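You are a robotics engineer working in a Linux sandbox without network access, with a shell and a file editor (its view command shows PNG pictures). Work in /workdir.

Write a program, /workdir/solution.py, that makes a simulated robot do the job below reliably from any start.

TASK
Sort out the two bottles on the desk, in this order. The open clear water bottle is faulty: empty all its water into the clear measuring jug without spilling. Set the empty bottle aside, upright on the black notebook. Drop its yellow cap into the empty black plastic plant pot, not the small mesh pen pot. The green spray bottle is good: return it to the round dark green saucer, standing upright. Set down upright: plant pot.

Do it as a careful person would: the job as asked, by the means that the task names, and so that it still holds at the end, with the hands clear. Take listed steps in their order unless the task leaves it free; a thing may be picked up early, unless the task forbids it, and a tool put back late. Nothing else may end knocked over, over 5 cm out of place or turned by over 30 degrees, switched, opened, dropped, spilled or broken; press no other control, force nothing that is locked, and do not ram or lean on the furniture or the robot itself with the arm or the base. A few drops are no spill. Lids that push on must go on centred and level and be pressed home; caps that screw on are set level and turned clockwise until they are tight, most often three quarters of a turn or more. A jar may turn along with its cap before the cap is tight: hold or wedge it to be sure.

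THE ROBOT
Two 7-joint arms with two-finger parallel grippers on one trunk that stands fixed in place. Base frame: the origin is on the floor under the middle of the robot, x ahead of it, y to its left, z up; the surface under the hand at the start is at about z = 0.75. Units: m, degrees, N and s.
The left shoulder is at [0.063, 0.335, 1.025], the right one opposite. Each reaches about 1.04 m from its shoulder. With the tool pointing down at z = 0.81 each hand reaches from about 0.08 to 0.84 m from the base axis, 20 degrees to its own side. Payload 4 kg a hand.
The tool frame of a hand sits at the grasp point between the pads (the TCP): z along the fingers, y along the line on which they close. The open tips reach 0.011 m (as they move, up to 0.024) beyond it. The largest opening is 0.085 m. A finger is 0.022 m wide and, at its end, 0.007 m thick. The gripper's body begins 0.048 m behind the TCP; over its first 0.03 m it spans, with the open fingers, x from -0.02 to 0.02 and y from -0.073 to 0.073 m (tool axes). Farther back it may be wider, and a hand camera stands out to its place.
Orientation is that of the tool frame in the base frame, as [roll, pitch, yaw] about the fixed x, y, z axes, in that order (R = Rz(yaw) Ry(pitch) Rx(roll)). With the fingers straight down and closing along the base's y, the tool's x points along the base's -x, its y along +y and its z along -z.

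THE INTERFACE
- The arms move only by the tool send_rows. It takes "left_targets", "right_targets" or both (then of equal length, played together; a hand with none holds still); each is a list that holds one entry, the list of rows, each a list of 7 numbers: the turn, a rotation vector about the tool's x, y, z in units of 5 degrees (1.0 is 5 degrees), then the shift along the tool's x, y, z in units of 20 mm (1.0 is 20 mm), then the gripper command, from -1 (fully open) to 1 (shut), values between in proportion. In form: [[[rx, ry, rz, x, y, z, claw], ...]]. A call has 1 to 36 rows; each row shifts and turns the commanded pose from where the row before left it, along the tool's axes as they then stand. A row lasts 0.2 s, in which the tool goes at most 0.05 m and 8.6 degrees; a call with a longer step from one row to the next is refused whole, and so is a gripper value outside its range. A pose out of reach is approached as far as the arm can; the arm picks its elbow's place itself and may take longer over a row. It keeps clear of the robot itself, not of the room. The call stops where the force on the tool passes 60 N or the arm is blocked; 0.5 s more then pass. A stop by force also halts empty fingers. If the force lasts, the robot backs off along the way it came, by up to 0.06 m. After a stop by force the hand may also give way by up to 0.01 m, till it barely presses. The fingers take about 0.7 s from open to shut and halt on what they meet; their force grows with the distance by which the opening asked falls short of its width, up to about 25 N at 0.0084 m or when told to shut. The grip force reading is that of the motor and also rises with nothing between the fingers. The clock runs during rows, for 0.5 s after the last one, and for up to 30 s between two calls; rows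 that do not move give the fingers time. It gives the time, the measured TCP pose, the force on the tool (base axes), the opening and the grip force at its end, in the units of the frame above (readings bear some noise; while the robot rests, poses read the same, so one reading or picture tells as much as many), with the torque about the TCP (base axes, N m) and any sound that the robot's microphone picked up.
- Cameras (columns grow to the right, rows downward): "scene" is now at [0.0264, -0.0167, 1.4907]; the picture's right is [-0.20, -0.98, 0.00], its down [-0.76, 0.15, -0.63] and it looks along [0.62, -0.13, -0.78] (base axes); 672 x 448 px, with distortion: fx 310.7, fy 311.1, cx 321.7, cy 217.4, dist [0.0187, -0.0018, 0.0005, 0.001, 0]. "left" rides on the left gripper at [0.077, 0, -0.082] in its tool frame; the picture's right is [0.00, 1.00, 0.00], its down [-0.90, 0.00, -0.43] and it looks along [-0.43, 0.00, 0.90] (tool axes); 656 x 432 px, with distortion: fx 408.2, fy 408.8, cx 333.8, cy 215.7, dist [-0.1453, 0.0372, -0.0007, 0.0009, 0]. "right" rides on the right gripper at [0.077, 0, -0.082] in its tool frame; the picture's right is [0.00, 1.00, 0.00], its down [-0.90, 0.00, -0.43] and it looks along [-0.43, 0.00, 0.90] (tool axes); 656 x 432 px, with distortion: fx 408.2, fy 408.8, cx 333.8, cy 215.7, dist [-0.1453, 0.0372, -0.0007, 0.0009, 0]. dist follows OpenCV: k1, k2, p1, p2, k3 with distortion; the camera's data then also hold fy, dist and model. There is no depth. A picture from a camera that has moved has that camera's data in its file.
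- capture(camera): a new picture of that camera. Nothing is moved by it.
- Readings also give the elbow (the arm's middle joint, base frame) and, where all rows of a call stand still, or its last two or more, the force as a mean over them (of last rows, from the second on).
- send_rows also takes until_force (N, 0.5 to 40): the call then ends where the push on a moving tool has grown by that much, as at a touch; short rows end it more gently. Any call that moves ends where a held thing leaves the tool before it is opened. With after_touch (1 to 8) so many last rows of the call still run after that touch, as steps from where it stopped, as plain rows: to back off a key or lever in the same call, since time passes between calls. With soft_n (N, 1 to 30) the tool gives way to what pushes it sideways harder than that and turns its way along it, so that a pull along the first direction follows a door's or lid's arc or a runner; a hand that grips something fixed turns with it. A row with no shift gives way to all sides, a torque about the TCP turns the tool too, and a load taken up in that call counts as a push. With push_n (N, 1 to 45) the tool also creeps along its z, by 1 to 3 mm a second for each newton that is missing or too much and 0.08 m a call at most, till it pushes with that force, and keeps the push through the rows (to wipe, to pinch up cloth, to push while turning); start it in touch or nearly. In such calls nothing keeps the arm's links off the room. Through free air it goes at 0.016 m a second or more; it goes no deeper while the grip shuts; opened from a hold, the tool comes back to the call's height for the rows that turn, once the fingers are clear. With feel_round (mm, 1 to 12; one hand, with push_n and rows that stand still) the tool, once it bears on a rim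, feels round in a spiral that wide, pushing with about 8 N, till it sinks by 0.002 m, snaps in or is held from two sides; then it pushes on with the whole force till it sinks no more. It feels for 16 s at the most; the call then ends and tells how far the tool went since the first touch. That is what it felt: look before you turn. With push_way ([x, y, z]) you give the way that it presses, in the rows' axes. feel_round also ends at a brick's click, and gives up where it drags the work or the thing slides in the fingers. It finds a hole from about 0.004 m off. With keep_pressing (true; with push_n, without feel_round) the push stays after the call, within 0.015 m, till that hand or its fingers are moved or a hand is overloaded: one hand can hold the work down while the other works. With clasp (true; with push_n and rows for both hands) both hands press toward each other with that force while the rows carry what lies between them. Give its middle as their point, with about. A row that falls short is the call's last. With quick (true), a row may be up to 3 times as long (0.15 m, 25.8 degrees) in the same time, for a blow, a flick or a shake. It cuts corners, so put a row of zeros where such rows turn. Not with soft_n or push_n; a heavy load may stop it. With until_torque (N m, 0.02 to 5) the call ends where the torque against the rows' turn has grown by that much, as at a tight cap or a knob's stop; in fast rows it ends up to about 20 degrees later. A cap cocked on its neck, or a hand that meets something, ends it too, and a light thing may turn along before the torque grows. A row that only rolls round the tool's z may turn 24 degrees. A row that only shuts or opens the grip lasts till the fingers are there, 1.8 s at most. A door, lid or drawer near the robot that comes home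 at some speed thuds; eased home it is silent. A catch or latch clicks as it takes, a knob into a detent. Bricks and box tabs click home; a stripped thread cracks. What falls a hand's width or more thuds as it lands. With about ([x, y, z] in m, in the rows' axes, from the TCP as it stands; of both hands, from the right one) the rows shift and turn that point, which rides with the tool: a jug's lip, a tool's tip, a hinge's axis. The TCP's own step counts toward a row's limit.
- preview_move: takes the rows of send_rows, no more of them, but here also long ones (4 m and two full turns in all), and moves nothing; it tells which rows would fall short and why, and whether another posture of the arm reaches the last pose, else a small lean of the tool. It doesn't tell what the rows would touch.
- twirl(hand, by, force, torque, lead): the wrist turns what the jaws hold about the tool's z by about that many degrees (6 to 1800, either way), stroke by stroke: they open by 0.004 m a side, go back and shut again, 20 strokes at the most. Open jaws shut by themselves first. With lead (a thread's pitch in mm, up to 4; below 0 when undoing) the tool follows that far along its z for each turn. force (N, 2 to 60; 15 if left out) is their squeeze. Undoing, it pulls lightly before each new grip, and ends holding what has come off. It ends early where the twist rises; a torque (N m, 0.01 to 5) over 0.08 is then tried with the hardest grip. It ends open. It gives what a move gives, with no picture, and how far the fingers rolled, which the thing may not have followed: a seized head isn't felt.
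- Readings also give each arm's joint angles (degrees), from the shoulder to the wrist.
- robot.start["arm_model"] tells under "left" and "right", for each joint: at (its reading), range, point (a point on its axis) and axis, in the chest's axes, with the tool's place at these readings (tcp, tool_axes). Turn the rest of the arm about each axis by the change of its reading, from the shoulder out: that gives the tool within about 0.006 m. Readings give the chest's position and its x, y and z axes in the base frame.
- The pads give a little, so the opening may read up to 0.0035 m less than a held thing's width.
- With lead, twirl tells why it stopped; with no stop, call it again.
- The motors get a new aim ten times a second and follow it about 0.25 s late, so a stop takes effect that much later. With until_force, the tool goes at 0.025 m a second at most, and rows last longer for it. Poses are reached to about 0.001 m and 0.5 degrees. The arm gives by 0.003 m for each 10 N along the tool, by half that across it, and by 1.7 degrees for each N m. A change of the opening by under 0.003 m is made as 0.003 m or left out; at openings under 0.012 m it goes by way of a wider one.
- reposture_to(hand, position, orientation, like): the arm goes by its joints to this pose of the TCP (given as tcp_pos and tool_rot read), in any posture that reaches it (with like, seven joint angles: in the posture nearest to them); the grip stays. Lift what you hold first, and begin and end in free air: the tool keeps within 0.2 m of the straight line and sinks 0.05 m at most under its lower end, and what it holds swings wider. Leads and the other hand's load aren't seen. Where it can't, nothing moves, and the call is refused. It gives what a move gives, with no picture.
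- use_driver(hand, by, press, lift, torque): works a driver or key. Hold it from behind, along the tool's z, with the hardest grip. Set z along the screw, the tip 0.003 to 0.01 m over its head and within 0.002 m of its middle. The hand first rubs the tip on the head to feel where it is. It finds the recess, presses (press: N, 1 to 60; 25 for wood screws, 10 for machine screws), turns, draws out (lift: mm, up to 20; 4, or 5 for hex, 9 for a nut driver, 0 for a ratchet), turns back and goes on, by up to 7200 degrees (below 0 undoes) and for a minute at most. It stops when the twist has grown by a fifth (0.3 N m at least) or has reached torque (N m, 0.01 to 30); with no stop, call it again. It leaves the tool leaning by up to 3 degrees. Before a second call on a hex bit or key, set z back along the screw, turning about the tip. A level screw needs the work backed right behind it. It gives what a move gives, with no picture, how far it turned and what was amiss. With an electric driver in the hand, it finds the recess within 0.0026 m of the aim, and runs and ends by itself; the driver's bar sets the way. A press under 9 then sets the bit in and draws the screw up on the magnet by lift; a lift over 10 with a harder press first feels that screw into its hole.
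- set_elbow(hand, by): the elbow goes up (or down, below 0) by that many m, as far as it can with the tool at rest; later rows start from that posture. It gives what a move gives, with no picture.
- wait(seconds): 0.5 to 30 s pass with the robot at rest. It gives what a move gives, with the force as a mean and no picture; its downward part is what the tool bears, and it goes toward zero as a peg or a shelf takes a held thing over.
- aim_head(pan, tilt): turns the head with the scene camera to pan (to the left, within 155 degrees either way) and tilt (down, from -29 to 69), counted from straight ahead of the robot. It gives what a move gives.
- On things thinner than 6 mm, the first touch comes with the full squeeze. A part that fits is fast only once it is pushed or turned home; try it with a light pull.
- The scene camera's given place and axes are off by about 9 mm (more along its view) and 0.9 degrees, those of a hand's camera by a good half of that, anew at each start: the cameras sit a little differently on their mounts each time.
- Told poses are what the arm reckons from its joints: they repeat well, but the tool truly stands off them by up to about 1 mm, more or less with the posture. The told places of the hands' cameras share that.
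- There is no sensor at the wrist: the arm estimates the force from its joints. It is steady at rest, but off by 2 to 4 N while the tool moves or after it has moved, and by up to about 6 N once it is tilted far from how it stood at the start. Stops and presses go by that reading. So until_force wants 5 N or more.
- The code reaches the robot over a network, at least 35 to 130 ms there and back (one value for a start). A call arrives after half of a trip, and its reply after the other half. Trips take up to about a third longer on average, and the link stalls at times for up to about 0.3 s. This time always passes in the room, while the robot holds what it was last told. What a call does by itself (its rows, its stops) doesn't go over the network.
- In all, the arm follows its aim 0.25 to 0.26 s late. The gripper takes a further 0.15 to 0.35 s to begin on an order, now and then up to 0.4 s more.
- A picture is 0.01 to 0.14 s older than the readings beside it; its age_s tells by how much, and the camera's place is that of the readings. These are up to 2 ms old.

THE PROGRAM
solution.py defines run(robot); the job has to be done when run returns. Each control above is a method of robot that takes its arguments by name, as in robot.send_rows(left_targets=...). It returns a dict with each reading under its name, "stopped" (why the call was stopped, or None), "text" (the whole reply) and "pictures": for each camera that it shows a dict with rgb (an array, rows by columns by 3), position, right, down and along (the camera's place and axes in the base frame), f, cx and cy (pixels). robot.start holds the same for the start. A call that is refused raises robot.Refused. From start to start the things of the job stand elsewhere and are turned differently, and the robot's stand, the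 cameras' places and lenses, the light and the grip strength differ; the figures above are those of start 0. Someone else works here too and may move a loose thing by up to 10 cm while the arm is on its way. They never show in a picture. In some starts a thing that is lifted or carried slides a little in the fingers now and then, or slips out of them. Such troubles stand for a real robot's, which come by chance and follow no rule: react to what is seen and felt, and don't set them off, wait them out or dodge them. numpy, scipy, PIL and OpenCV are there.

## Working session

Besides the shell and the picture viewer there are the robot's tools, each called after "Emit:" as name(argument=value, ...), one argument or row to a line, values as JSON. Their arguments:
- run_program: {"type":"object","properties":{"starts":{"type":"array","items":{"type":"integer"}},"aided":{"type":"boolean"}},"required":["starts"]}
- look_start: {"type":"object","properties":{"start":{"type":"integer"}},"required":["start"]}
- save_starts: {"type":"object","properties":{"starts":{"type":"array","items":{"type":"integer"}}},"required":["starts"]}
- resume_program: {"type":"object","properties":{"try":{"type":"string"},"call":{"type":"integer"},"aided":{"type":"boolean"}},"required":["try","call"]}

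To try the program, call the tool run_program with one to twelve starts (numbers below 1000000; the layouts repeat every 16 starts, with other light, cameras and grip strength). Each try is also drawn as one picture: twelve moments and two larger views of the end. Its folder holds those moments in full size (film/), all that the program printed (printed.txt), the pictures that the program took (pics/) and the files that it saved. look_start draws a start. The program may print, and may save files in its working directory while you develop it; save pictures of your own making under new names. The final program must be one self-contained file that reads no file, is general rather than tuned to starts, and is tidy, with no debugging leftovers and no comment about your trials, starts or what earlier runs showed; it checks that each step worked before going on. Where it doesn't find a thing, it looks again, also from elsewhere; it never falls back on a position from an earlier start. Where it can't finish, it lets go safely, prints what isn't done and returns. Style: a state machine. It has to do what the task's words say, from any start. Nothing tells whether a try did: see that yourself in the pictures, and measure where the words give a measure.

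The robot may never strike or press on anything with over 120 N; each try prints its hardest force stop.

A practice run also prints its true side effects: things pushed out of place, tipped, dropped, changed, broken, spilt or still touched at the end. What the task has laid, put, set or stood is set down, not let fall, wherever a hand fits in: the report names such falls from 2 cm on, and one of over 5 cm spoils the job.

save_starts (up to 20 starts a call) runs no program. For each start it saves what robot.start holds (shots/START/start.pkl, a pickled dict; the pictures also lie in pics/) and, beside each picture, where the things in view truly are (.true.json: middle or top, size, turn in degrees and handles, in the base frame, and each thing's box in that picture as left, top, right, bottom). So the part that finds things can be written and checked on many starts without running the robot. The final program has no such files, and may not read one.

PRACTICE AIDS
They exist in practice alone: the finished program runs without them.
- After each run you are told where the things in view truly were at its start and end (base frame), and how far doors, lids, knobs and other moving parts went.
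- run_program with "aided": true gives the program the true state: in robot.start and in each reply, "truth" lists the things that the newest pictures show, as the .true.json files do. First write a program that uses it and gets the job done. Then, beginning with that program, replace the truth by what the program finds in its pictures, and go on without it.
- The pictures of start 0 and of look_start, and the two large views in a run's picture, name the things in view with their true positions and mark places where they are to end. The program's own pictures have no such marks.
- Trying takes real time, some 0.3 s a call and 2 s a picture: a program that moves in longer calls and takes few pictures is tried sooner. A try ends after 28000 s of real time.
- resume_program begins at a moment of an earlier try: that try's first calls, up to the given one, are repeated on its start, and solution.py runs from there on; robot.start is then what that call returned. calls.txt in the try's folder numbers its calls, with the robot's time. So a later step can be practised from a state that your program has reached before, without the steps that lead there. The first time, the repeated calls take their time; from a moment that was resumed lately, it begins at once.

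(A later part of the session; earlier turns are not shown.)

```bash
cd /workdir && cat src/30_rig.py src/50_ways.py
```

```text
# ---------------------------------------------------------------- the robot's controls

class Rig:
    """The robot with its latest readings, moved by poses instead of rows."""

    def __init__(self, robot):
        self.robot = robot
        self.readings = robot.start
        chest = np.array(robot.start["chest position"])
        self.arms = {side: ArmModel(robot.start["arm_model"][side], chest) for side in OTHER}
        self.claws = {"left": -1.0, "right": -1.0}

    def call(self, control, **arguments):
        try:
            self.readings = getattr(self.robot, control)(**arguments)
        except self.robot.Refused as refusal:
            raise Setback(f"{control} was refused: {refusal}") from None
        return self.readings["stopped"]

    def pose(self, side):
        axes = Rotation.from_euler("xyz", self.readings[f"{side}_tool_rot"], degrees=True).as_matrix()
        return np.array(self.readings[f"{side}_tcp_pos"]), axes

    def joints(self, side):
        return np.radians(self.readings[f"{side}_joint angles"])

    def gap(self, side):
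        return self.readings[f"{side}_finger_gap"]

    def balls(self, side):
        """The whole arm as it stands, as balls."""
        points = self.arms[side].forward(self.joints(side)[None])[2]
        pedestal = [(*points[0, 1] - drop * UP, 0.055) for drop in (0, 0.1, 0.2)]
        return np.vstack([placed(hand_balls(self.gap(side)), *self.pose(side)),
                          ArmModel.link_balls(points)[0], pedestal])

    def send(self, side, poses, **options):
        """Plays closely spaced poses, one to a row; tells why the arm stopped, if it did."""
        for first in range(0, len(poses), 36):
            rows, (at, frame) = [], self.pose(side)
            for position, axes in poses[first:first + 36]:
                twist = Rotation.from_matrix(frame.T @ axes).as_rotvec(degrees=True)
                rows.append([*(twist / 5).tolist(), *(frame.T @ (position - at) / 0.02).tolist(), self.claws[side]])
                at, frame = position, axes
            stopped = self.call("send_rows", **{f"{side}_targets": [rows]}, **options)
            if stopped:
                return stopped
            if np.linalg.norm(self.pose(side)[0] - at) > 0.01 or np.abs(self.pose(side)[1] - frame).max() > 0.06:
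                raise Setback(f"the {side} hand fell short of its pose")
        return None

    def spaced(self, side, keys, step, turn_step):
        keys = [self.pose(side), *keys]
        return [pose for leg in zip(keys, keys[1:]) for pose in between(*leg, step, turn_step)]

    def move(self, side, keys, step=0.03, turn_step=6.0, **options):
        """Moves straight from key pose to key pose; step and turn_step set the pace."""
        stopped = self.send(side, self.spaced(side, keys, step, turn_step), **options)
        if stopped:
            raise Setback(f"the {side} hand was stopped: {stopped}")

    def swing(self, side, goal):
        """Takes the joints straight to a posture, in legs short enough to stay on that line."""
        start = self.joints(side)
        legs = int(np.ceil(np.abs(goal - start)[:6].max() / np.radians(50) + 1e-6))
        for leg in range(1, legs + 1):
            q = start + (goal - start) * leg / legs
            position, axes = (part[0] for part in self.arms[side].forward(q[None])[:2])
            stopped = self.call("reposture_to", hand=side, position=position.tolist(), like=np.degrees(q).tolist(),
                                orientation=Rotation.from_matrix(axes).as_euler("xyz", degrees=True).tolist())
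            if stopped:
                raise Setback(f"the {side} arm was stopped: {stopped}")

    def grip(self, side, gap):
        """Drives the fingers to that opening and tells the one that they reach."""
        self.claws[side] = float(np.clip(1 - 2 * gap / FULL_GAP, -1, 1))
        self.call("send_rows", **{f"{side}_targets": [[[0, 0, 0, 0, 0, 0, self.claws[side]]]]})
        return self.gap(side)

    def lower_till_touch(self, side, pose):
        """Feels down toward a pose at which a touch is due; an early touch has to come twice."""
        last = np.inf
        while self.send(side, self.spaced(side, [raised(pose, -0.015)], 0.0015, 1), until_force=5):
            above = self.pose(side)[0][2] - pose[0][2]
            if self.gap(side) < 0.004 or above < 0.005 or last - above < 0.003:
                break
            last = above

    def picture(self, camera):
        return self.robot.capture(camera=camera)["pictures"][camera]


# ---------------------------------------------------------------- ways to do the steps

POUR_TILTS = (0, 30, 50, 60, 70, 80, 90, 100, 110, 120, 130)
DRY_TILTS = 4                   # so many of them come before any water runs
BOTTLE_LEVEL = DESK + JUG_HEIGHT + 0.03
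HOVER = 0.035                   # a held thing waits this high over its place
NO_BALLS = np.zeros((0, 4))

SHAPES = {      # things that get carried, as balls in their own frames
    "bottle": np.array([(0, 0, z, r) for z, r in ((0.02, 0.036), (0.055, 0.034), (0.09, 0.034), (0.125, 0.033),
                                                  (0.16, 0.024), (0.185, 0.016), (0.203, 0.016))]),
    "cap": np.array([(0, 0, 0.007, 0.016)]),
    "sprayer": np.array([(0, 0, 0.04, 0.042), (0, 0, 0.09, 0.038), (0, 0, 0.14, 0.025),
                         (0.015, 0, 0.2, 0.028), (-0.035, 0, 0.195, 0.032)]),
}
COLUMNS = {     # things that stay, as radius and height, with any handle on any side
    "jug": (0.105, JUG_HEIGHT), "pot": (POT_RADIUS + 0.002, POT_HEIGHT), "mug": (0.075, 0.095),
    "tambourine": (0.105, 0.048),
}


def columns_of(name, thing):
    """A thing as upright cylinders: x, y, radius, top."""
    if name in SHAPES:
        return [(x, y, radius, z + radius) for x, y, z, radius in placed(SHAPES[name], thing.foot, thing.axes)]
    return [(*thing.foot[:2], COLUMNS[name][0], thing.foot[2] + COLUMNS[name][1])] if name in COLUMNS else []


@dataclass
class Hold:
    """A thing in the fingers: its foot and axes in the tool frame, and the gap that it makes."""
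    name: str
    foot: np.ndarray
    axes: np.ndarray
    gap: float

    @classmethod
    def of(cls, name, thing, pose, gap):
        position, axes = pose
        return cls(name, axes.T @ (thing.foot - position), axes.T @ thing.axes, gap)

    def thing(self, pose):
        return Thing(pose[0] + pose[1] @ self.foot, pose[1] @ self.axes)

    def balls(self):
        return placed(SHAPES[self.name], self.foot, self.axes)

    def at_level(self, pose, foot_level):
        """The pose, raised or lowered till the thing's foot is at that level."""
        return raised(pose, foot_level - self.thing(pose).foot[2])

    def tool_pose(self, point, jaw_yaw, height=0.0, lean=np.eye(3)):
        """The tool pose that has the thing's axis, at that height above its foot, at the point.

        The thing is upright with the tool's y on the bearing jaw_yaw, and is then turned by lean.
        """
        upright = self.axes.T
        axes = lean @ turn(UP, jaw_yaw - bearing(upright[:, 1])) @ upright
        return point - axes @ (self.foot + height * self.axes[:, 2]), axes


@dataclass
class Grasp(Way):
    """A way by a lookout and a poised pose to a grip. Labels that differ just in their first item share a hold."""
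    hold: Hold = None
    opening: float = FULL_GAP


def sighting(target, axes, distance):
    """The pose with these axes from which the hand's camera has the target in its middle."""
    return target - axes @ (CAMERA_PLACE + distance * turn((0, 1, 0), -CAMERA_LEAN)[:, 2]), axes


def view_ways(target, yaws, pitches, distances, blockers):
    """Poses from which the hand's camera looks at the target, past the blockers."""
    ways, offset = [], blockers[:, :3] - target
    for yaw, pitch, distance in product(yaws, pitches, distances):
        sight = tool_axes(yaw, pitch)[:, 2]
        along = -offset @ sight
        aside = np.linalg.norm(offset + along[:, None] * sight, axis=1) - blockers[:, 3]
        hidden = np.maximum(0, 0.07 - aside)[(along > 0.02) & (along < distance)].sum()
        cost = (distance - distances[0]) + 0.002 * abs(pitch - pitches[0]) + 2 * hidden
        ways += [Way([sighting(target, tool_axes(yaw, pitch - CAMERA_LEAN, True), distance)], cost),
                 Way([sighting(target, tool_axes(yaw, pitch + CAMERA_LEAN), distance)], cost + 0.05)]
    return ways


def bottle_grasps(bottle):
    """Round the bottle's label from the side, the camera on top."""
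    ways = []
    for yaw in range(-110, 61, 10):
        grip = (bottle.at(0.085) - 0.006 * heading(yaw), tool_axes(yaw, 25, True))
        poses = [sighting(bottle.at(0.11), tool_axes(yaw, 32, True), 0.34), raised(backed(grip, 0.065), 0.05), grip]
        ways.append(Grasp(poses, 0.0, (yaw,), Hold.of("bottle", Thing(bottle.foot), grip, 0.0615)))
    return ways


def cap_grasps(cap):
    """Round the cap from above, the tips just off the surface."""
    ways = []
    for yaw, dip in product(range(-180, 180, 20), (90, 78, 102)):
        axes = tool_axes(yaw, dip, True)
        grip = (cap.at(0.0025 + 0.011 * abs(axes[2, 0])) - fingertip(2 * CAP_RADIUS) * axes[:, 2], axes)
        ways.append(Grasp([sighting(cap.foot, axes, 0.37), backed(grip, 0.07), grip], 0.1 * (dip != 90), (yaw, dip),
                          Hold.of("cap", cap, grip, 0.0315), 0.06))
    return ways


def sprayer_grasps(sprayer):
    """By the sides of the spray head, well behind the trigger; a head taken askew turns into the jaws."""
    ways = []
    for askew, end, dip, flipped in product((0, -12, 12, -24, 24, -35, 35), (0, 180), (90, 70, 50), (True, False)):
        seated = Thing(sprayer.foot, turn(UP, askew) @ sprayer.axes)
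        axes = tool_axes(bearing(seated.axes[:, 0]) + end, dip, flipped)
        grip = (sprayer.at(0.206) + 0.002 * sprayer.axes[:, 0] - 0.003 * axes[:, 2], axes)
        ways.append(Grasp([sighting(sprayer.at(0.18), axes, 0.28), backed(grip, 0.06), grip],
                          0.015 * abs(askew) + 0.002 * (90 - dip), (askew, end, dip, flipped),
                          Hold.of("sprayer", seated, grip, 0.024)))
    return ways


def fallen_grasps(name, thing):
    """Across a bottle that lies on its side: the water bottle by its body, the spray bottle by its neck."""
    height, gap, opening = {"bottle": (0.095, 0.0615, FULL_GAP), "sprayer": (0.146, 0.028, 0.052)}[name]
    ways = []
    for lean, flipped in product((25, 0), (True, False)):
        axes = tool_axes(bearing(thing.axes[:, 2]), 90 + lean, flipped)
        grip = (thing.at(height) - 0.003 * axes[:, 2], axes)
        ways.append(Grasp([sighting(thing.at(0.12), axes, 0.38), backed(grip, 0.08), grip], 0.1 * (not flipped),
                          (0, lean, flipped), Hold.of(name, thing, grip, gap), opening))
    return ways


def lifts(hold, grip, foot_level):
    """Ways up from the grip that end with the thing upright; a fallen one is raised about its foot."""
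    thing = hold.thing(grip)
    if thing.upright:
        return [Way([hold.at_level(grip, foot_level)], label=0)]
    hinge, tilt = heading(bearing(thing.axes[:, 2]) - 90), angle_between(thing.axes[:, 2], UP)
    ways = []
    for twist in range(-150, 151, 30):
        poses = []
        for share in np.linspace(0, 1, 7)[1:]:
            axes = turn(UP, twist * share) @ turn(hinge, tilt * share) @ grip[1]
            rise = 0.015 * share + (thing.foot[2] - DESK) * np.cos(share * np.pi / 2)
            poses.append((np.array([*thing.foot[:2], DESK + rise]) - axes @ hold.foot, axes))
        ways.append(Way(poses + [hold.at_level(poses[-1], foot_level)], 0.001 * abs(twist), twist))
    return ways


def pours(hold, jug, space):
    """Ways to tip the bottle over the jug, its lip as low as the hand allows."""
    ways = []
    for jaw_yaw, side in product(range(-210, 1, 15), (0, 180)):
        toward, poses = heading(jaw_yaw + side), []
        for tilt in POUR_TILTS:
            lip = jug.at(JUG_HEIGHT + 0.03) - np.interp(tilt, (0, 50), (0.12, 0.02)) * toward
            pose = hold.tool_pose(lip, jaw_yaw, BOTTLE_HEIGHT, turn(np.cross(UP, toward), tilt))
            poses.append(raised(pose, max(0.0, space.lift_needed(pose, space.wanted))))
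        poses[0] = hold.at_level(poses[0], BOTTLE_LEVEL)
        fall = hold.thing(poses[POUR_TILTS.index(90)]).at(BOTTLE_HEIGHT)[2] - DESK - JUG_HEIGHT
        ways.append(Way(poses, 3 * fall, (jaw_yaw, side)))
    return ways


def set_downs(hold, spot, foot_level):
    """Ways to stand the held thing on a spot: above it, hovering, on it, and the hand drawn off and up."""
    ways = []
    for jaw_yaw in range(-180, 180, 15):
        down = hold.tool_pose(spot, jaw_yaw)
        off = raised(backed(down, 0.07), 0.02)
        ways.append(Way([hold.at_level(down, max(foot_level, spot[2] + HOVER)), raised(down, HOVER), down,
                         off, raised(off, max(0.03, DESK + 0.25 - off[0][2]))], label=jaw_yaw))
    return ways


def cap_drops(pot):
    """Ways to hold the cap over the pot, then just inside its mouth, and then to look in from above."""
    ways = []
    for yaw in range(-180, 180, 20):
        inside = (pot.at(POT_HEIGHT + 0.005), tool_axes(yaw, 90, True))
        ways.append(Way([raised(inside, 0.12), inside, raised(inside, 0.18)], label=yaw))
    return ways


def labelled(ways, label):
    return next(way for way in ways if way.label == label)


def stretch(ways, steps):
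    """The ways, cut down to a slice of their poses."""
    return [replace(way, poses=way.poses[steps]) for way in ways]
```

```bash
cd /workdir && cat src/60_job.py
```

```text
# ---------------------------------------------------------------- the state machine

STEPS = {
    "pour": "empty the water bottle into the jug",
    "bottle": "stand the water bottle on the notebook",
    "cap": "drop the cap into the plant pot",
    "sprayer": "stand the spray bottle on the saucer",
}
HANDS = {"bottle": "left", "cap": "left", "sprayer": "right"}
GOALS = {"bottle": ("notebook", NOTEBOOK_HEIGHT), "sprayer": ("saucer", SAUCER_FLOOR)}
LOOKOUTS = [np.array([x, y, DESK]) for y in (0.38, 0.0, -0.38) for x in (0.55, 0.78)]
TRIES = 6           # setbacks that one state may have
MOVED = 0.16        # how far round its last place a thing is looked for first


class Job:
    """Each state is a method that does a step, checks it, and names the next state.

    survey -> take_bottle -> pour -> stand_bottle -> survey -> take_cap -> drop_cap
           -> survey -> take_sprayer -> stand_sprayer -> survey -> end
    A setback leads by recover to a new survey, and one too many to give_up.
    """

    def __init__(self, robot):
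        self.rig = Rig(robot)
        self.eyes = Eyes(self.rig)
        self.things = self.eyes.things
        self.holds = {side: None for side in OTHER}
        self.taken_from = {}
        self.parked = set()
        self.done = set()
        self.setbacks = Counter()

    def run(self):
        state = "survey"
        while state != "end":
            try:
                state = getattr(self, state)()
            except Setback as setback:
                print(f"{state}: {setback}")
                self.setbacks[state] += 1
                state = "recover" if self.setbacks[state] < TRIES else "give_up"
        for step, words in STEPS.items():
            if step not in self.done:
                print(f"Not done: {words}.")

    # ---- planning

    def space(self, side, hold=None, without=(), **settings):
        """What that arm has to mind with this hold, or with the one that it has."""
        hold, other_hold = hold or self.holds[side], self.holds[OTHER[side]]
        absent = [*without, *(each.name for each in (hold, other_hold) if each)]
        columns = [column for name, thing in self.things.items() if name not in absent
                   for column in columns_of(name, thing)]
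        others = self.rig.balls(OTHER[side])
        if other_hold:
            others = np.vstack([others, placed(other_hold.balls(), *self.rig.pose(OTHER[side]))])
        space = Space(np.reshape(columns, (-1, 4)), others, hand_balls(hold.gap if hold else FULL_GAP),
                      hold.balls() if hold else NO_BALLS, DESK - 0.01 if hold and hold.name == "cap" else CLUTTER_TOP)
        return replace(space, **settings)

    def search(self, side):
        self.parked.discard(side)
        return Search(self.rig.arms[side], self.rig.joints(side))

    def goal(self, name):
        support, height = GOALS[name]
        return self.things[support].at(height)

    def carry_level(self, name, start, end):
        """The level at which a thing's foot passes safely over what is on its way."""
        if name != "sprayer":
            return BOTTLE_LEVEL
        columns = self.space(HANDS[name], without=(name,)).columns
        path = np.linspace(start[:2], end[:2], 20)[:, None]
        crossed = (np.linalg.norm(path - columns[:, :2], axis=2) - columns[:, 2]).min(axis=0) < 0.055
        return columns[crossed, 3].max(initial=DESK + SAUCER_HEIGHT) + 0.02

    def grasps(self, name):
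        thing = self.things[name]
        if not thing.upright:
            return fallen_grasps(name, thing)
        return {"bottle": bottle_grasps, "cap": cap_grasps, "sprayer": sprayer_grasps}[name](thing)

    def lift_level(self, name):
        foot = self.things[name].foot
        return self.carry_level(name, foot, self.goal(name) if name in GOALS else foot)

    def plan_take(self, name):
        """The grasp from which the rest of the step goes best."""
        side, grasps = HANDS[name], self.grasps(name)
        floor = CLUTTER_TOP if self.things[name].upright and name != "cap" else DESK - 0.03
        search = self.search(side).swing(stretch(grasps, np.s_[:1]), self.space(side, floor=DESK + 0.18),
                                         seeds=max(16, 720 // len(grasps)))
        search.glide(stretch(grasps, np.s_[1:]),
                     self.space(side, without=(name,), hand=hand_balls(grasps[0].opening), floor=floor), Way.same)
        plans = []
        for branch in search.split(lambda way: way.label[1:]):
            kind = [way for way in grasps if way.label[1:] == branch.first[0].label[1:]]
            hold = kind[0].hold
            ways = [replace(lift, label=way.label) for way in kind
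                    for lift in lifts(hold, way.poses[-1], self.lift_level(name))]
            with suppress(Setback):
                branch.glide(ways, self.space(side, hold, floor=floor), Way.same)
                plans.append(self.plan_use(branch, hold))
                if branch.ease[0] > 0.8:
                    break
        if not plans:
            raise Setback(f"there is no way to take the {name} and go on")
        return max(plans, key=lambda plan: plan.merit)

    def plan_use(self, search, hold):
        """Carries a search on through all that is still to be done with the held thing."""
        if hold.name == "cap":
            return search.glide(cap_drops(self.things["pot"]), self.space("left", hold, without=("pot",)))
        if hold.name == "bottle" and "pour" not in self.done:
            space = self.space("left", hold, floor=PIANO_TOP)
            search.glide([replace(way, poses=way.poses[::2] + way.poses[-3::-2])
                          for way in pours(hold, self.things["jug"], space)], space)
        return self.plan_stand(search, hold, self.goal(hold.name))

    def plan_stand(self, search, hold, spot):
        side = HANDS[hold.name]
        ways = set_downs(hold, spot, self.carry_level(hold.name, self.things[hold.name].foot, spot))
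        space = self.space(side, hold)
        search.glide(stretch(ways, np.s_[:3]), space)
        return search.glide(stretch(ways, np.s_[3:]), replace(space, hand=hand_balls(FULL_GAP), load=NO_BALLS), Way.same)

    # ---- looking

    def aim(self, side, target, yaws=range(-180, 180, 30), pitches=(55, 40, 70), distances=(0.45, 0.55)):
        """Turns a free hand's camera on the target."""
        space = self.space(side, floor=DESK + 0.24)
        ways = view_ways(target, yaws, pitches, distances, space.others)
        self.rig.swing(side, self.search(side).swing(ways, space, seeds=12).first[1])

    def park(self, side):
        """Takes a free hand out of the head's view, to where it overlooks its half of the desk."""
        if side not in self.parked:
            sign = 1 if side == "left" else -1
            self.aim(side, np.array([0.62, 0.26 * sign, DESK + 0.03]), [-sign * yaw for yaw in (55, 70, 85)],
                     (52, 62), (0.58,))
            self.parked.add(side)

    def seek(self, name):
        """Looks for a thing from one place after another, beginning near where it may be."""
        hint = self.things.get(name) or self.things.get("pot") or Thing(LOOKOUTS[0])
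        views = []
        for spot in sorted(LOOKOUTS, key=lambda spot: apart(spot, hint.foot)):
            side = "left" if spot[1] >= 0 else "right"
            side = OTHER[side] if self.holds[side] else side
            with suppress(Setback):
                self.aim(side, spot, pitches=(70, 55))
                views.append(self.eyes.view(side))
                self.park(side)
                if self.eyes.find(name, views):
                    return
        raise Setback(f"the {name} is not to be found")

    def peer_into_pot(self):
        self.aim("left", self.things["pot"].foot, pitches=(84, 78), distances=(0.42, 0.5))
        found = self.eyes.cap_in_pot(self.eyes.view("left"))
        self.park("left")
        return found

    def confirm(self, name, views, tolerance):
        """Brings a thing's place up to date, and makes sure that it is about where it was."""
        last = self.things[name]
        thing = self.eyes.find(name, views, MOVED)
        if thing is None:
            self.eyes.letdowns[name].append(last)
            raise Setback(f"the {name} is no longer seen")
        turned = name == "sprayer" and angle_between(thing.axes[:, 0], last.axes[:, 0]) > 20
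        if turned or angle_between(thing.axes[:, 2], last.axes[:, 2]) > 20 or apart(thing.foot, last.foot) > tolerance:
            raise Setback(f"the {name} has moved")

    def watch(self, side, name, target):
        """Has the free hand check where a thing is and how the load sits in the other hand."""
        self.aim(OTHER[side], target)
        views = [self.eyes.view(camera) for camera in (OTHER[side], side, "scene")]
        self.holds[side] = self.eyes.as_held(self.held(side), self.rig.pose(side), views)
        self.confirm(name, views, 0.03)

    def stands_on_goal(self, name):
        thing = self.things[name]
        return thing.upright and apart(thing.foot, self.goal(name)) < 0.05

    # ---- handling

    def held(self, side):
        """The hand's hold, if the fingers still feel it."""
        hold = self.holds[side]
        if abs(self.rig.gap(side) - hold.gap) > 0.007:
            raise Setback(f"the {hold.name} is not held properly")
        self.things[hold.name] = hold.thing(self.rig.pose(side))
        return hold

    def take(self, name):
        rig, side = self.rig, HANDS[name]
        plan = self.plan_take(name)
        (grasp, lookout), _, (lift, _) = plan.story[0][:3]
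        rig.swing(side, lookout)
        self.confirm(name, [self.eyes.view(side)], 0.03)
        grasp = labelled(self.grasps(name), grasp.label)
        if grasp.opening < FULL_GAP:
            rig.grip(side, grasp.opening)
        rig.move(side, grasp.poses[1:2], step=0.02)
        self.confirm(name, [self.eyes.view(side)], 0.015)
        grasp = labelled(self.grasps(name), grasp.label)
        rig.move(side, grasp.poses[1:], step=0.005, until_force=12)
        rig.grip(side, 0)
        self.taken_from[name] = self.things[name].foot
        self.holds[side] = grasp.hold
        ways = lifts(grasp.hold, grasp.poses[-1], self.lift_level(name))
        lift = min(ways, key=lambda way: np.abs(way.poses[-1][1] - lift.poses[-1][1]).sum())
        self.held(side)
        rig.move(side, lift.poses, step=0.015, turn_step=4)
        self.held(side)

    def release(self, side, gap, poses):
        self.held(side)
        self.rig.grip(side, gap)
        self.holds[side] = None
        self.rig.move(side, poses, step=0.015)

    def stand(self, name):
        rig, side = self.rig, HANDS[name]
        way, _ = self.plan_stand(self.search(side), self.held(side), self.goal(name)).first
        rig.move(side, way.poses[:2], step=0.018, turn_step=4)
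        self.watch(side, GOALS[name][0], self.goal(name) + 0.11 * UP)
        way = labelled(set_downs(self.holds[side], self.goal(name), DESK), way.label)
        rig.move(side, way.poses[1:2], step=0.01, turn_step=3)
        rig.lower_till_touch(side, way.poses[2])
        self.release(side, FULL_GAP, way.poses[3:])
        self.done.add(name)
        return "survey"

    def put_back(self, side):
        """Stands the held thing where it was taken from, or else right below the hand."""
        rig, hold = self.rig, self.held(side)
        spots = [self.taken_from[hold.name], self.things[hold.name].foot]
        for spot in spots:
            spot = np.array([*spot[:2], self.eyes.support(spot[None])[0]])
            with suppress(Setback):
                way, _ = self.plan_stand(self.search(side), hold, spot).first
                rig.move(side, way.poses[:2], step=0.018, turn_step=4)
                rig.lower_till_touch(side, way.poses[2])
                return self.release(side, FULL_GAP, way.poses[3:])
        rig.lower_till_touch(side, hold.at_level(rig.pose(side), DESK))
        self.release(side, FULL_GAP, [backed(rig.pose(side), 0.07)])

    def clear_hand(self, side):
        """Draws an empty hand back and up from among the things, and opens it."""
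        rig = self.rig
        if 0.004 < rig.gap(side) < FULL_GAP - 0.02:
            rig.grip(side, rig.gap(side) + 0.02)
        if rig.pose(side)[0][2] < DESK + 0.3:
            off = backed(rig.pose(side), 0.07)
            with suppress(Setback):
                rig.move(side, [off, raised(off, max(0.0, DESK + 0.3 - off[0][2]))], step=0.015)
        rig.grip(side, FULL_GAP)

    # ---- states

    def survey(self):
        """Looks over the desk, checks what has been done, and picks the next step."""
        for side in ("right", "left"):
            if not self.holds[side]:
                self.park(side)
        self.rig.call("aim_head", pan=0, tilt=50)
        views = self.eyes.all_views()
        held = [hold.name for hold in self.holds.values() if hold]
        seen = [name for name in LOOKS if name in held or name == "cap" and name in self.done
                or self.eyes.find(name, views)]

        def need(*names):
            for name in names:
                if name not in seen:
                    self.seek(name)
                    seen.append(name)

        for name in self.done & GOALS.keys():
            need(GOALS[name][0], name)
            if not self.stands_on_goal(name):
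                self.done.remove(name)
                raise Setback(f"the {name} does not stand on the {GOALS[name][0]}")
        if "bottle" not in self.done:
            need("pot", "sprayer", "notebook", "bottle", *(() if "pour" in self.done else ("jug",)))
            return "take_bottle" if "bottle" not in held else "stand_bottle" if "pour" in self.done else "pour"
        if "cap" not in self.done:
            need("pot")
            if "cap" not in seen and self.peer_into_pot():
                self.done.add("cap")
                return "survey"
            need("cap")
            return "drop_cap" if "cap" in held else "take_cap"
        if "sprayer" not in self.done:
            need("saucer", "sprayer")
            return "stand_sprayer" if "sprayer" in held else "take_sprayer"
        return "end"

    def take_bottle(self):
        self.take("bottle")
        return "stand_bottle" if "pour" in self.done else "pour"

    def pour(self):
        rig = self.rig
        label = self.plan_use(self.search("left"), self.held("left")).first[0].label

        def poses():
            return labelled(pours(self.holds["left"], self.things["jug"], self.space("left", floor=PIANO_TOP)), label).poses

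        path = poses()
        rig.move("left", path[:1], step=0.02, turn_step=5)
        try:
            rig.move("left", path[1:DRY_TILTS], step=0.02, turn_step=5)
            self.watch("left", "jug", self.things["jug"].at(JUG_HEIGHT))
            path = poses()
            rig.move("left", path[DRY_TILTS - 1:POUR_TILTS.index(110)], step=0.01, turn_step=1.2)
            rig.move("left", path[POUR_TILTS.index(110):], step=0.01, turn_step=2)
            rig.call("wait", seconds=3)
            self.held("left")
            self.done.add("pour")
        finally:
            if rig.gap("left") > 0.004:
                tilt = angle_between(self.holds["left"].thing(rig.pose("left")).axes[:, 2], UP)
                rig.move("left", [pose for pose, each in zip(path, POUR_TILTS) if each < max(tilt - 3, 1)][::-1],
                         step=0.02, turn_step=6)
        self.park("right")
        return "stand_bottle"

    def stand_bottle(self):
        return self.stand("bottle")

    def take_cap(self):
        self.take("cap")
        return "drop_cap"

    def drop_cap(self):
        rig = self.rig
        way, _ = self.plan_use(self.search("left"), self.held("left")).first
        rig.move("left", way.poses[:1], step=0.02)
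        self.confirm("pot", [self.eyes.view("left")], 0.04)
        way = labelled(cap_drops(self.things["pot"]), way.label)
        rig.move("left", way.poses[:2], step=0.015)
        self.release("left", 0.045, way.poses[2:])
        rig.grip("left", FULL_GAP)
        del self.things["cap"]
        if not self.eyes.cap_in_pot(self.eyes.view("left")):
            raise Setback("the cap is not seen in the pot")
        self.done.add("cap")
        return "survey"

    def take_sprayer(self):
        self.take("sprayer")
        return "stand_sprayer"

    def stand_sprayer(self):
        return self.stand("sprayer")

    def recover(self):
        """Notes what has been lost and frees the hands; a hold that keeps failing is given up."""
        for side, hold in self.holds.items():
            if hold and abs(self.rig.gap(side) - hold.gap) > 0.007:
                self.things[hold.name] = hold.thing(self.rig.pose(side))
                self.holds[side] = None
            elif hold and sum(self.setbacks.values()) % 3 == 0:
                self.put_back(side)
            if not self.holds[side] and side not in self.parked:
                self.clear_hand(side)
        return "survey"

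    def give_up(self):
        """Sets down what is held and takes the hands away."""
        for side in OTHER:
            with suppress(Setback):
                if self.holds[side]:
                    self.put_back(side)
            self.holds[side] = None
            with suppress(Setback):
                self.clear_hand(side)
                self.park(side)
        return "end"


def run(robot):
    Job(robot).run()
```

```bash
cd /workdir && cat src/40_vision.py
```

```text
# ---------------------------------------------------------------- how things look

def lathe(*profile, sides=16):
    """The corners of a round body from its rings: height and radius, or half widths along x and y."""
    circle = heading(np.arange(sides) * 360 / sides)
    return np.vstack([circle * (ring[1], ring[-1], 0) + ring[0] * UP for ring in profile])


def block(xs, ys, zs):
    return np.array(list(product(xs, ys, zs)), float)


@dataclass
class Part:
    """A convex piece of a thing, and the tone that it shows."""
    tone: str
    corners: np.ndarray
    weight: float = 1.0
    solid: float = 0.5          # its filling's share of the score; the rest is its outline's
    contrast: float = 0.5       # the step of tone that counts in full
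    line: bool = False          # its outline is a thin line instead of a step
    screens: bool = False       # it may hide the thing's other parts


@dataclass
class Look:
    """A thing's parts, the bulkiest first, and the score from which it counts as seen."""
    parts: list
    enough: float
    yaws: tuple = (0,)
    girth: float = 0.0          # the height of its axis when fallen over, if it can fall over


LOOKS = {
    "pot": Look([Part("black", lathe((0, 0.048), (POT_HEIGHT, POT_RADIUS)))], 0.55),
    "notebook": Look([Part("grey", block((-1, 1), (-1, 1), (0, 1)) * (*NOTEBOOK_HALF, NOTEBOOK_HEIGHT))],
                     0.5, range(0, 180, 15)),
    "saucer": Look([Part("moss", lathe((0, 0.085), (SAUCER_HEIGHT, SAUCER_RADIUS), sides=24))], 0.55),
    "mug": Look([Part("blue", lathe((0, 0.038), (0.085, 0.039)))], 0.5),
    "tambourine": Look([Part("white", lathe((0.045, 0.098), (0.048, 0.098), sides=24))], 0.65),
    "sprayer": Look([Part("green", lathe((0, 0.036, 0.022), (0.015, 0.04, 0.025), (0.08, 0.04, 0.025), (0.135, 0.015))),
                     Part("white", np.vstack([block((-0.045, 0.02), (-0.012, 0.012), (0.224,)),
                                              block((-0.045, 0.039), (-0.012, 0.012), (0.197,))]), screens=True),
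                     Part("orange", lathe((0.162, 0.0155), (0.181, 0.0155), sides=12), 0.4),
                     Part("orange", block((-0.059, -0.046), (-0.008, 0.008), (0.203, 0.219)), 0.5),
                     Part("orange", block((-0.044, -0.034), (-0.006, 0.006), (0.16, 0.192)), 0.3)],
                    0.45, range(0, 360, 20), 0.026),
    "bottle": Look([Part("label", lathe((0.06, 0.0325), (0.113, 0.0325)), 1.0, 0.25, 0.35),
                    Part("yellow", lathe((0.195, 0.016), (0.2, 0.016)), 1.2, 0.1, 0.35)], 0.48, girth=BOTTLE_RADIUS),
    "jug": Look([Part("glass", lathe((0, 0.049), (JUG_HEIGHT, JUG_RADIUS), sides=24), 0.7, 0, 0.14),
                 Part("glass", lathe((0.003, 0.049), sides=24), 1.0, 0.1, 0.16),
                 Part("glass", lathe((JUG_HEIGHT, JUG_RADIUS), sides=24), 1.3, 0, 0.05, line=True)], 0.52),
    "cap": Look([Part("yellow", lathe((0, CAP_RADIUS), (CAP_HEIGHT, CAP_RADIUS - 0.001)))], 0.62),
}
MEMORY_STICK = Look([Part("yellow", block((-0.02, 0.02), (-0.0095, 0.0095), (0, 0.008)))], 0.5, range(0, 180, 20))
BALL = lathe((-0.9, 0.45), (0, 1.05), (0.9, 0.45), sides=6)


def hand_bodies(gap):
    """The gripper as convex bodies in the tool frame: the fingers, then the wrist and the camera."""
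    tip, half = fingertip(gap), gap / 2
    pad = block((-0.011, 0.011), (half, half + 0.008), (tip - 0.0375, tip))
    finger = np.vstack([block((-0.008, 0.008), (half, half + 0.014), (tip - 0.012,)),
                        block((-0.018, 0.018), (half - 0.004, half + 0.028), (tip - 0.062,)),
                        block((-0.018, 0.018), (0.005, 0.05 + gap / 6), (-0.08,))])
    return [pad, pad * (1, -1, 1), finger, finger * (1, -1, 1),
            lathe((-0.055, 0.02, 0.04), (-0.1, 0.045), (-0.25, 0.045), sides=8),
            block((0.04, 0.1), (-0.03, 0.03), (-0.17, -0.085))]


def robot_bodies(rig, camera):
    """What of the robot may stand in that camera's way."""
    bodies = []
    for side in OTHER:
        position, axes = rig.pose(side)
        bodies += [position + body @ axes.T for body in hand_bodies(rig.gap(side))[:4 if side == camera else None]]
        if side != camera:
            joints = rig.arms[side].forward(rig.joints(side)[None])[2][0]
            ends = [*joints[1::2], position - 0.2 * axes[:, 2]]
            bodies += [np.vstack([start + 0.05 * BALL, end + 0.05 * BALL]) for start, end in zip(ends, ends[1:])]
    return bodies


# ---------------------------------------------------------------- seeing

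COARSE, FINE = 0.008, 0.002     # how far off an outline may be at the start and the end of a search


def ramp(value, zero, one):
    return np.clip((value - zero) / (one - zero), 0, 1)


def desk_grid(step, area):
    x, y = np.meshgrid(*(np.arange(low, high, step) for low, high in area.T))
    return np.column_stack([x.ravel(), y.ravel(), np.full(x.size, DESK)])


class View:
    """A picture split into tones, with its camera and with what stands in its way."""

    DIRECTIONS = heading(np.arange(24) * 15.0 + 4)[:, :2]
    SPOTS = 40

    def __init__(self, picture, robot=()):
        self.position = np.array(picture["position"], float)
        self.axes = np.array([picture["right"], picture["down"], picture["along"]], float).T
        self.focal = np.array([picture["f"], picture.get("fy", picture["f"])])
        self.centre = np.array([picture["cx"], picture["cy"]])
        self.lens = picture.get("dist", [0.0] * 5)
        self.robot = list(robot)
        self.cover = np.full(picture["rgb"].shape[:2], np.inf, np.float32)      # the depth of what is in the way
        self.tones = self._tones(picture["rgb"])

    def remounted(self, error):
        """The view with its camera shifted and turned, both in its own axes."""
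        view = copy(self)
        view.position = self.position + self.axes @ error[:3]
        view.axes = self.axes @ Rotation.from_rotvec(error[3:], degrees=True).as_matrix()
        return view

    def project(self, points):
        """The pixels and depths of points."""
        local = (points - self.position) @ self.axes
        depth = np.maximum(local[..., 2], 1e-3)
        x, y = local[..., 0] / depth, local[..., 1] / depth
        k1, k2, p1, p2, k3 = self.lens
        square = np.minimum(x * x + y * y, 2.0)
        swell = 1 + square * (k1 + square * (k2 + square * k3)) + 2 * (p1 * y + p2 * x)
        return np.stack([x * swell + p2 * square, y * swell + p1 * square], axis=-1) * self.focal + self.centre, depth

    def _tones(self, rgb):
        """How much each pixel is of each tone, judged against the desk's wood."""
        red, green, blue = cv2.split(np.log(cv2.GaussianBlur(rgb.astype(np.float32), (0, 0), 0.7) + 4))
        red, blue = red - green, blue - green
        warmth = 0.57 * (red - 0.08) - 0.82 * (blue + 0.19)         # from neutral toward wood
        verdure = -0.82 * (red - 0.08) - 0.57 * (blue + 0.19)       # from both toward green
        pixels = self.project(desk_grid(0.01, DESK_AREA + [[0.08, 0.1], [-0.1, 0]]))[0]
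        wood = np.hstack([self._sample(channel, pixels[:, None]) for channel in (warmth, verdure, green)])
        wood = wood[(np.abs(wood - (0.33, 0, 4.6)) < (0.23, 0.12, 0.8)).all(axis=1)]
        wood = (np.median(wood, axis=0) if len(wood) > 20 else np.array([0.3, 0.0, 4.48])).tolist()
        light, verdure = green - wood[2], verdure - wood[1]
        pale = ramp(cv2.GaussianBlur(warmth, (0, 0), 0.8), wood[0], -0.03)
        limits = {"yellow": [ramp(0.4 * light - blue, 0.65, 1.0), ramp(light, -0.5, -0.2),
                             ramp(red, 0.5, 0.38), ramp(red, -0.15, 0)],
                  "orange": [ramp(blue, -0.75, -1.15), ramp(red, 0.33, 0.48)],
                  "green": [ramp(red, 0.0, -0.3), ramp(blue, -0.2, -0.4), ramp(light, -1.0, -0.7)],
                  "white": [ramp(light, 0.15, 0.45), ramp(blue, -0.52, -0.36)],
                  "label": [ramp(light + 0.6 * pale, 0.15, 0.85), ramp(pale, 0.0, 0.4)],
                  "blue": [ramp(blue, 0.0, 0.25), ramp(red, -0.1, -0.3)],
                  "black": [ramp(light, -0.35, -0.8), ramp(warmth - wood[0], 0.12, -0.05), ramp(verdure, 0.28, 0.18)],
                  "moss": [ramp(verdure, 0.07, 0.2), ramp(light, 0.25, 0), ramp(red, -0.5, -0.3), ramp(blue, 0, -0.1)],
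                  "grey": [ramp(pale, 0.25, 0.75), ramp(light, 0.6, 0.35), ramp(light, -1.1, -0.8),
                           ramp(np.abs(verdure), 0.2, 0.1)]}
        tones = {name: np.min(each, axis=0) for name, each in limits.items()}
        tones["label"] = np.maximum(tones["label"], 0.6 * tones["green"])
        tones["glass"] = cv2.GaussianBlur(0.25 * light - 3 * warmth, (0, 0), 0.6)
        tones["metal"] = light - 1.5 * warmth
        return tones

    @staticmethod
    def _sample(image, pixels, smoothing=cv2.INTER_LINEAR):
        """The image's values at the pixels, and zero outside it."""
        grid = np.clip(pixels, -9, 9999).astype(np.float32).reshape(len(pixels), -1, 2)
        return cv2.remap(image, grid, None, smoothing, borderMode=cv2.BORDER_CONSTANT).reshape(pixels.shape[:-1])

    def hide(self, bodies):
        """Marks as hidden just what lies behind the robot or these convex bodies."""
        self.cover = np.full_like(self.cover, np.inf)
        for pixels, depth in sorted(map(self.project, self.robot + bodies), key=lambda body: -body[1].mean()):
            if (depth > 0.02).sum() > 2:
                hull = cv2.convexHull(pixels[depth > 0.02].astype(np.int32))
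                cv2.fillConvexPoly(self.cover, hull, float(depth.mean()))

    def _outline(self, pixels):
        """Evenly spaced spots on the hull of each set of pixels, and the outward normals there."""
        corners = np.take_along_axis(pixels, (pixels @ self.DIRECTIONS.T).argmax(axis=1)[..., None], axis=1)
        edges = np.roll(corners, -1, axis=1) - corners
        lengths = np.linalg.norm(edges, axis=2) + 1e-9
        ends = np.cumsum(lengths, axis=1)
        marks = ends[:, -1:] * (np.arange(self.SPOTS) + 0.5) / self.SPOTS
        pick = np.arange(len(pixels))[:, None], (ends[:, None] < marks[..., None]).sum(axis=2)
        along = edges[pick] / lengths[pick][..., None]
        return corners[pick] + along * (marks - ends[pick] + lengths[pick])[..., None], along[..., ::-1] * (1, -1)

    def _match(self, part, pixels, depths, screens, slack):
        """For each pose of a part, how well the picture bears it out and how much of it is in sight."""
        depth = depths.mean(axis=1, keepdims=True)
        spots, normals = self._outline(pixels)
        spokes = spots - spots.mean(axis=1, keepdims=True)
        step = normals * np.maximum(1.8, slack * self.focal[0] / depth)[..., None]
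        within = spots - spokes * np.resize((0.15, 0.55, 0.3, 0.8), self.SPOTS)[:, None]
        places = np.stack([spots, spots - step, spots + step, within, spots + 0.2 * spokes + 2 * step], axis=1)
        on, inner, outer, filling, halo = np.moveaxis(self._sample(self.tones[part.tone], places), 1, 0)
        seen = (self._sample(self.cover, places[:, 2:4], cv2.INTER_NEAREST) > depth[..., None]).all(axis=1)
        seen &= depths.min(axis=1, keepdims=True) > 0.02
        for screen, screen_depths in screens:
            inside = (spots @ self.DIRECTIONS.T < (screen @ self.DIRECTIONS.T).max(axis=1, keepdims=True)).all(axis=2)
            seen &= ~(inside & (screen_depths.mean(axis=1, keepdims=True) < depth))
        evidence = 0.0
        for share, change in ((1 - part.solid, on - (inner + outer) / 2 if part.line else inner - outer),
                              (part.solid, (filling - halo) / 2)):
            change = change / part.contrast     # one far too strong belongs to something else
            evidence = evidence + share * np.clip(change, -1, 1) * np.interp(np.abs(change), (4, 8), (1, 0.2))
        return (evidence * seen).mean(axis=1), seen.mean(axis=1)

    def match(self, parts, feet, axes, slack):
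        """The same for a whole thing, by its parts' weights."""
        shapes = [self.project(feet[:, None] + part.corners @ np.swapaxes(axes, 1, 2)) for part in parts]
        results = [self._match(part, *shape, [screen for other, screen in zip(parts, shapes)
                                              if other.screens and other is not part], slack)
                   for part, shape in zip(parts, shapes)]
        return np.average(results, axis=0, weights=[part.weight for part in parts])


def likeness(parts, views, feet, axes, slack):
    """How well the views show a thing at each pose, about 1 at best; near views count for more."""
    evidence, seen = np.stack([view.match(parts, feet, axes, slack) for view in views], axis=1)
    nearness = np.array([1 / (0.05 + ((feet - view.position) ** 2).sum(axis=1)) for view in views])
    mean = (nearness * evidence).sum(axis=0) / ((nearness * seen).sum(axis=0) + 1e-6)
    return mean * 1.3 * seen.sum(axis=0) / (seen.sum(axis=0) + 0.3)


def climb(rate, guesses, spread, rounds=12, brood=192):
    """The best-rated parameters near the guesses: ever fewer of them breed ever closer variations."""
    random = np.random.default_rng(0)
    scores = rate(guesses, COARSE)
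    for number in range(rounds):
        best = np.argsort(-scores)[:max(1, 32 >> number // 2)]
        changes = random.normal(size=(len(best), brood // len(best), len(spread))) * spread * 0.8 ** number
        young = np.concatenate([guesses[best, None], guesses[best, None] + changes], axis=1)
        rated = rate(young.reshape(-1, len(spread)), max(FINE, COARSE * 0.8 ** number)).reshape(young.shape[:2])
        guesses, scores = young[np.arange(len(best)), rated.argmax(axis=1)], rated.max(axis=1)
    return guesses[scores.argmax()], float(scores.max())


def fit(look, views, area, support, fallen=False, leanings=()):
    """The pose in the area at which the views show a thing best, and its score.

    Leanings are poses with what it adds to the score, or takes from it, to be there.
    A guess is the middle of the bulkiest part over its support, and yaw, tilt and roll.
    """
    middle = look.parts[0].corners[:, 2].mean()
    height, tilt = (look.girth, 90) if fallen else (middle, 0)

    def poses(guesses):
        axes = Rotation.from_euler("ZYZ", guesses[:, 3:], degrees=True).as_matrix()
        return guesses[:, :3] + support(guesses[:, :3])[:, None] * UP - middle * axes[:, :, 2], axes

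    def rate(guesses, slack, parts=look.parts):
        score = likeness(parts, views, *poses(guesses), slack)
        for thing, bonus in leanings:
            score += bonus * (np.linalg.norm((guesses[:, :3] - thing.at(middle))[:, :2], axis=1) < 0.02)
        return score - 0.02 * (np.abs(guesses[:, 2] - height) / 0.01 + np.abs(guesses[:, 4] - tilt) / 6)

    guesses = desk_grid(0.012, area)[:, :2]
    guesses = np.hstack([guesses, np.tile((height, 0, tilt, tilt), (len(guesses), 1))])
    turns = list(product(range(0, 360, 15), (90, -90)) if fallen else product(look.yaws, (0,)))
    if len(turns) > 1:
        best = guesses[np.argsort(-rate(guesses, COARSE, look.parts[:1]))[:50]]
        guesses = np.vstack([best + (0, 0, 0, yaw, 0, roll - tilt) for yaw, roll in turns])
    spread = (0.005, 0.005, 0.003, 5, 2, 6) if fallen else (0.005, 0.005, 0, 10, 0, 0)
    guess, score = climb(rate, guesses, np.array(spread), rounds=14 if fallen else 12)
    return Thing(*(each[0] for each in poses(guess[None]))), score


def around(point, reach):
    return np.array([point[:2] - reach, point[:2] + reach])


def level(height):
    """A support that is the same everywhere."""
    return lambda points: np.full(len(points), height)


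class Eyes:
    """Takes pictures and keeps track of where the things are."""

    def __init__(self, rig):
        self.rig = rig
        self.things = {}
        self.letdowns = {name: [] for name in LOOKS}      # places where a closer look did not show the thing
        self.scene_error = None
        self.hand_errors = {side: [] for side in OTHER}
        for side in OTHER:
            self._gauge_hand(side, View(rig.robot.start["pictures"][side]))

    def view(self, camera):
        view = View(self.rig.picture(camera), robot_bodies(self.rig, camera))
        if camera == "scene":
            return view if self.scene_error is None else view.remounted(self.scene_error)
        if self.rig.gap(camera) > FULL_GAP - 0.002 and len(self.hand_errors[camera]) < 3:
            self._gauge_hand(camera, view)
        return view.remounted(np.mean(self.hand_errors[camera] or [np.zeros(6)], axis=0))

    def _gauge_hand(self, side, view):
        """Measures how a hand's camera sits by the light edges of its own open pads."""
        (position, axes), half = self.rig.pose(side), self.rig.gap(side) / 2
        edge = block((0.011,), (half + 0.0003, half + 0.006), (-0.0265, 0.011))
        parts = [Part("metal", edge * (1, sign, 1), solid=0, contrast=0.4) for sign in (1, -1)]

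        def rate(shifts, slack):
            return likeness(parts, [view], position - shifts @ view.axes.T, np.tile(axes, (len(shifts), 1, 1)), slack / 5)

        shift, score = climb(rate, np.random.default_rng(0).normal(0, 0.0045, (1500, 3)), np.full(3, 0.0012), rounds=14)
        if score > 0.7:
            self.hand_errors[side].append([*shift, 0, 0, 0])

    def _gauge_scene(self, scene, hands):
        """Measures how the scene camera sits by the plain things that the hands see from nearer."""
        points, pixels = [], []
        for look in map(LOOKS.get, ("pot", "notebook", "saucer", "mug", "tambourine", "sprayer")):
            rough, score = fit(look, [scene], DESK_AREA, level(DESK))
            hand = min(hands, key=lambda view: apart(view.position, rough.foot))
            close, close_score = fit(look, [hand], around(rough.foot, 0.06), level(DESK))
            if min(score, close_score) > look.enough:
                middle = look.parts[0].corners[:, 2].mean()
                points.append(close.at(middle))
                pixels.append(scene.project(rough.at(middle))[0])
        usual = np.repeat((0.009, 0.9), 3)

        def misfit(error):
            seen = scene.remounted(error * usual).project(np.reshape(points, (-1, 3)))[0]
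            return np.concatenate([(seen - np.reshape(pixels, (-1, 2))).ravel() / 1.2, error])

        self.scene_error = least_squares(misfit, np.zeros(6), loss="soft_l1").x * usual

    def all_views(self):
        """A view from each of the three cameras."""
        scene, *hands = map(self.view, ("scene", *OTHER))
        if self.scene_error is None:
            for view in (scene, *hands):
                view.hide([])
            self._gauge_scene(scene, hands)
            scene = scene.remounted(self.scene_error)
        return [scene, *hands]

    def support(self, points):
        """The level of what lies under each point."""
        levels = np.full(len(points), DESK)
        if "notebook" in self.things:
            local = (points - self.things["notebook"].foot) @ self.things["notebook"].axes
            levels[(np.abs(local[:, :2]) < NOTEBOOK_HALF).all(axis=1)] += NOTEBOOK_HEIGHT
        if "saucer" in self.things:
            levels[np.linalg.norm((points - self.things["saucer"].foot)[:, :2], axis=1) < SAUCER_RADIUS] += SAUCER_FLOOR
        return levels

    def _hide_others(self, views, *names):
        bodies = [thing.foot + part.corners @ thing.axes.T for name, thing in self.things.items()
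                  if name in ("pot", "mug", "sprayer", "bottle") and name not in names for part in LOOKS[name].parts]
        for view in views:
            view.hide(bodies)

    def find(self, name, views, reach=None):
        """Looks for a thing within reach of its last place, or anywhere, and notes where it is."""
        look, last = LOOKS[name], self.things.get(name)
        area = around(last.at(0.08), reach) if reach else DESK_AREA
        support = self.support if name in ("bottle", "cap", "sprayer") else level(DESK)
        leanings = [(last, 0.1)] * (last is not None) + [(thing, -0.15) for thing in self.letdowns[name]]
        self._hide_others(views, name)
        thing, score = fit(look, views, area, support, leanings=leanings)
        if name == "cap" and fit(MEMORY_STICK, views, around(thing.foot, 0.02), support)[1] > score:
            for view in views:
                view.hide([thing.foot + 0.035 * BALL + 0.02 * UP])
            thing, score = fit(look, views, area, support, leanings=leanings)
        if look.girth and (score < look.enough + 0.15 or last is not None and not last.upright):
            fallen, fallen_score = fit(look, views, area, level(DESK), fallen=True, leanings=leanings)
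            thing, score = max((thing, score), (fallen, fallen_score - 0.05), key=lambda each: each[1])
        if score < look.enough:
            return None
        self.things[name] = thing
        return thing

    def cap_in_pot(self, view):
        pot = self.things["pot"]
        self._hide_others([view], "pot")
        cap, score = fit(LOOKS["cap"], [view], around(pot.foot, 0.04), level(pot.foot[2] + POT_FLOOR))
        return score > 0.45 and apart(cap.foot, pot.foot) < 0.048

    def as_held(self, hold, pose, views):
        """The hold after any slide or pivot between the pads that the views show."""
        position, axes = pose

        def holds(guesses):
            pivot = Rotation.from_rotvec(guesses[:, 2:] * (0, 1, 0), degrees=True).as_matrix()
            return pivot @ hold.foot + guesses[:, :2] @ np.eye(3)[::2], pivot @ hold.axes

        def rate(guesses, slack):
            feet, turned = holds(guesses)
            return (likeness(LOOKS[hold.name].parts, views, position + feet @ axes.T, axes @ turned, slack)
                    - np.abs(guesses) @ (1.5, 1.5, 0.003))

        self._hide_others(views, hold.name)
        guesses = block(np.linspace(-0.03, 0.03, 9), np.linspace(-0.03, 0.03, 9), np.linspace(-32, 32, 17))
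        guess, score = climb(rate, guesses, np.array([0.004, 0.004, 2]))
        if score < 0.3 or (np.abs(guess) < (0.005, 0.005, 3)).all():
            return hold
        foot, turned = (each[0] for each in holds(guess[None]))
        return replace(hold, foot=foot, axes=turned)
```

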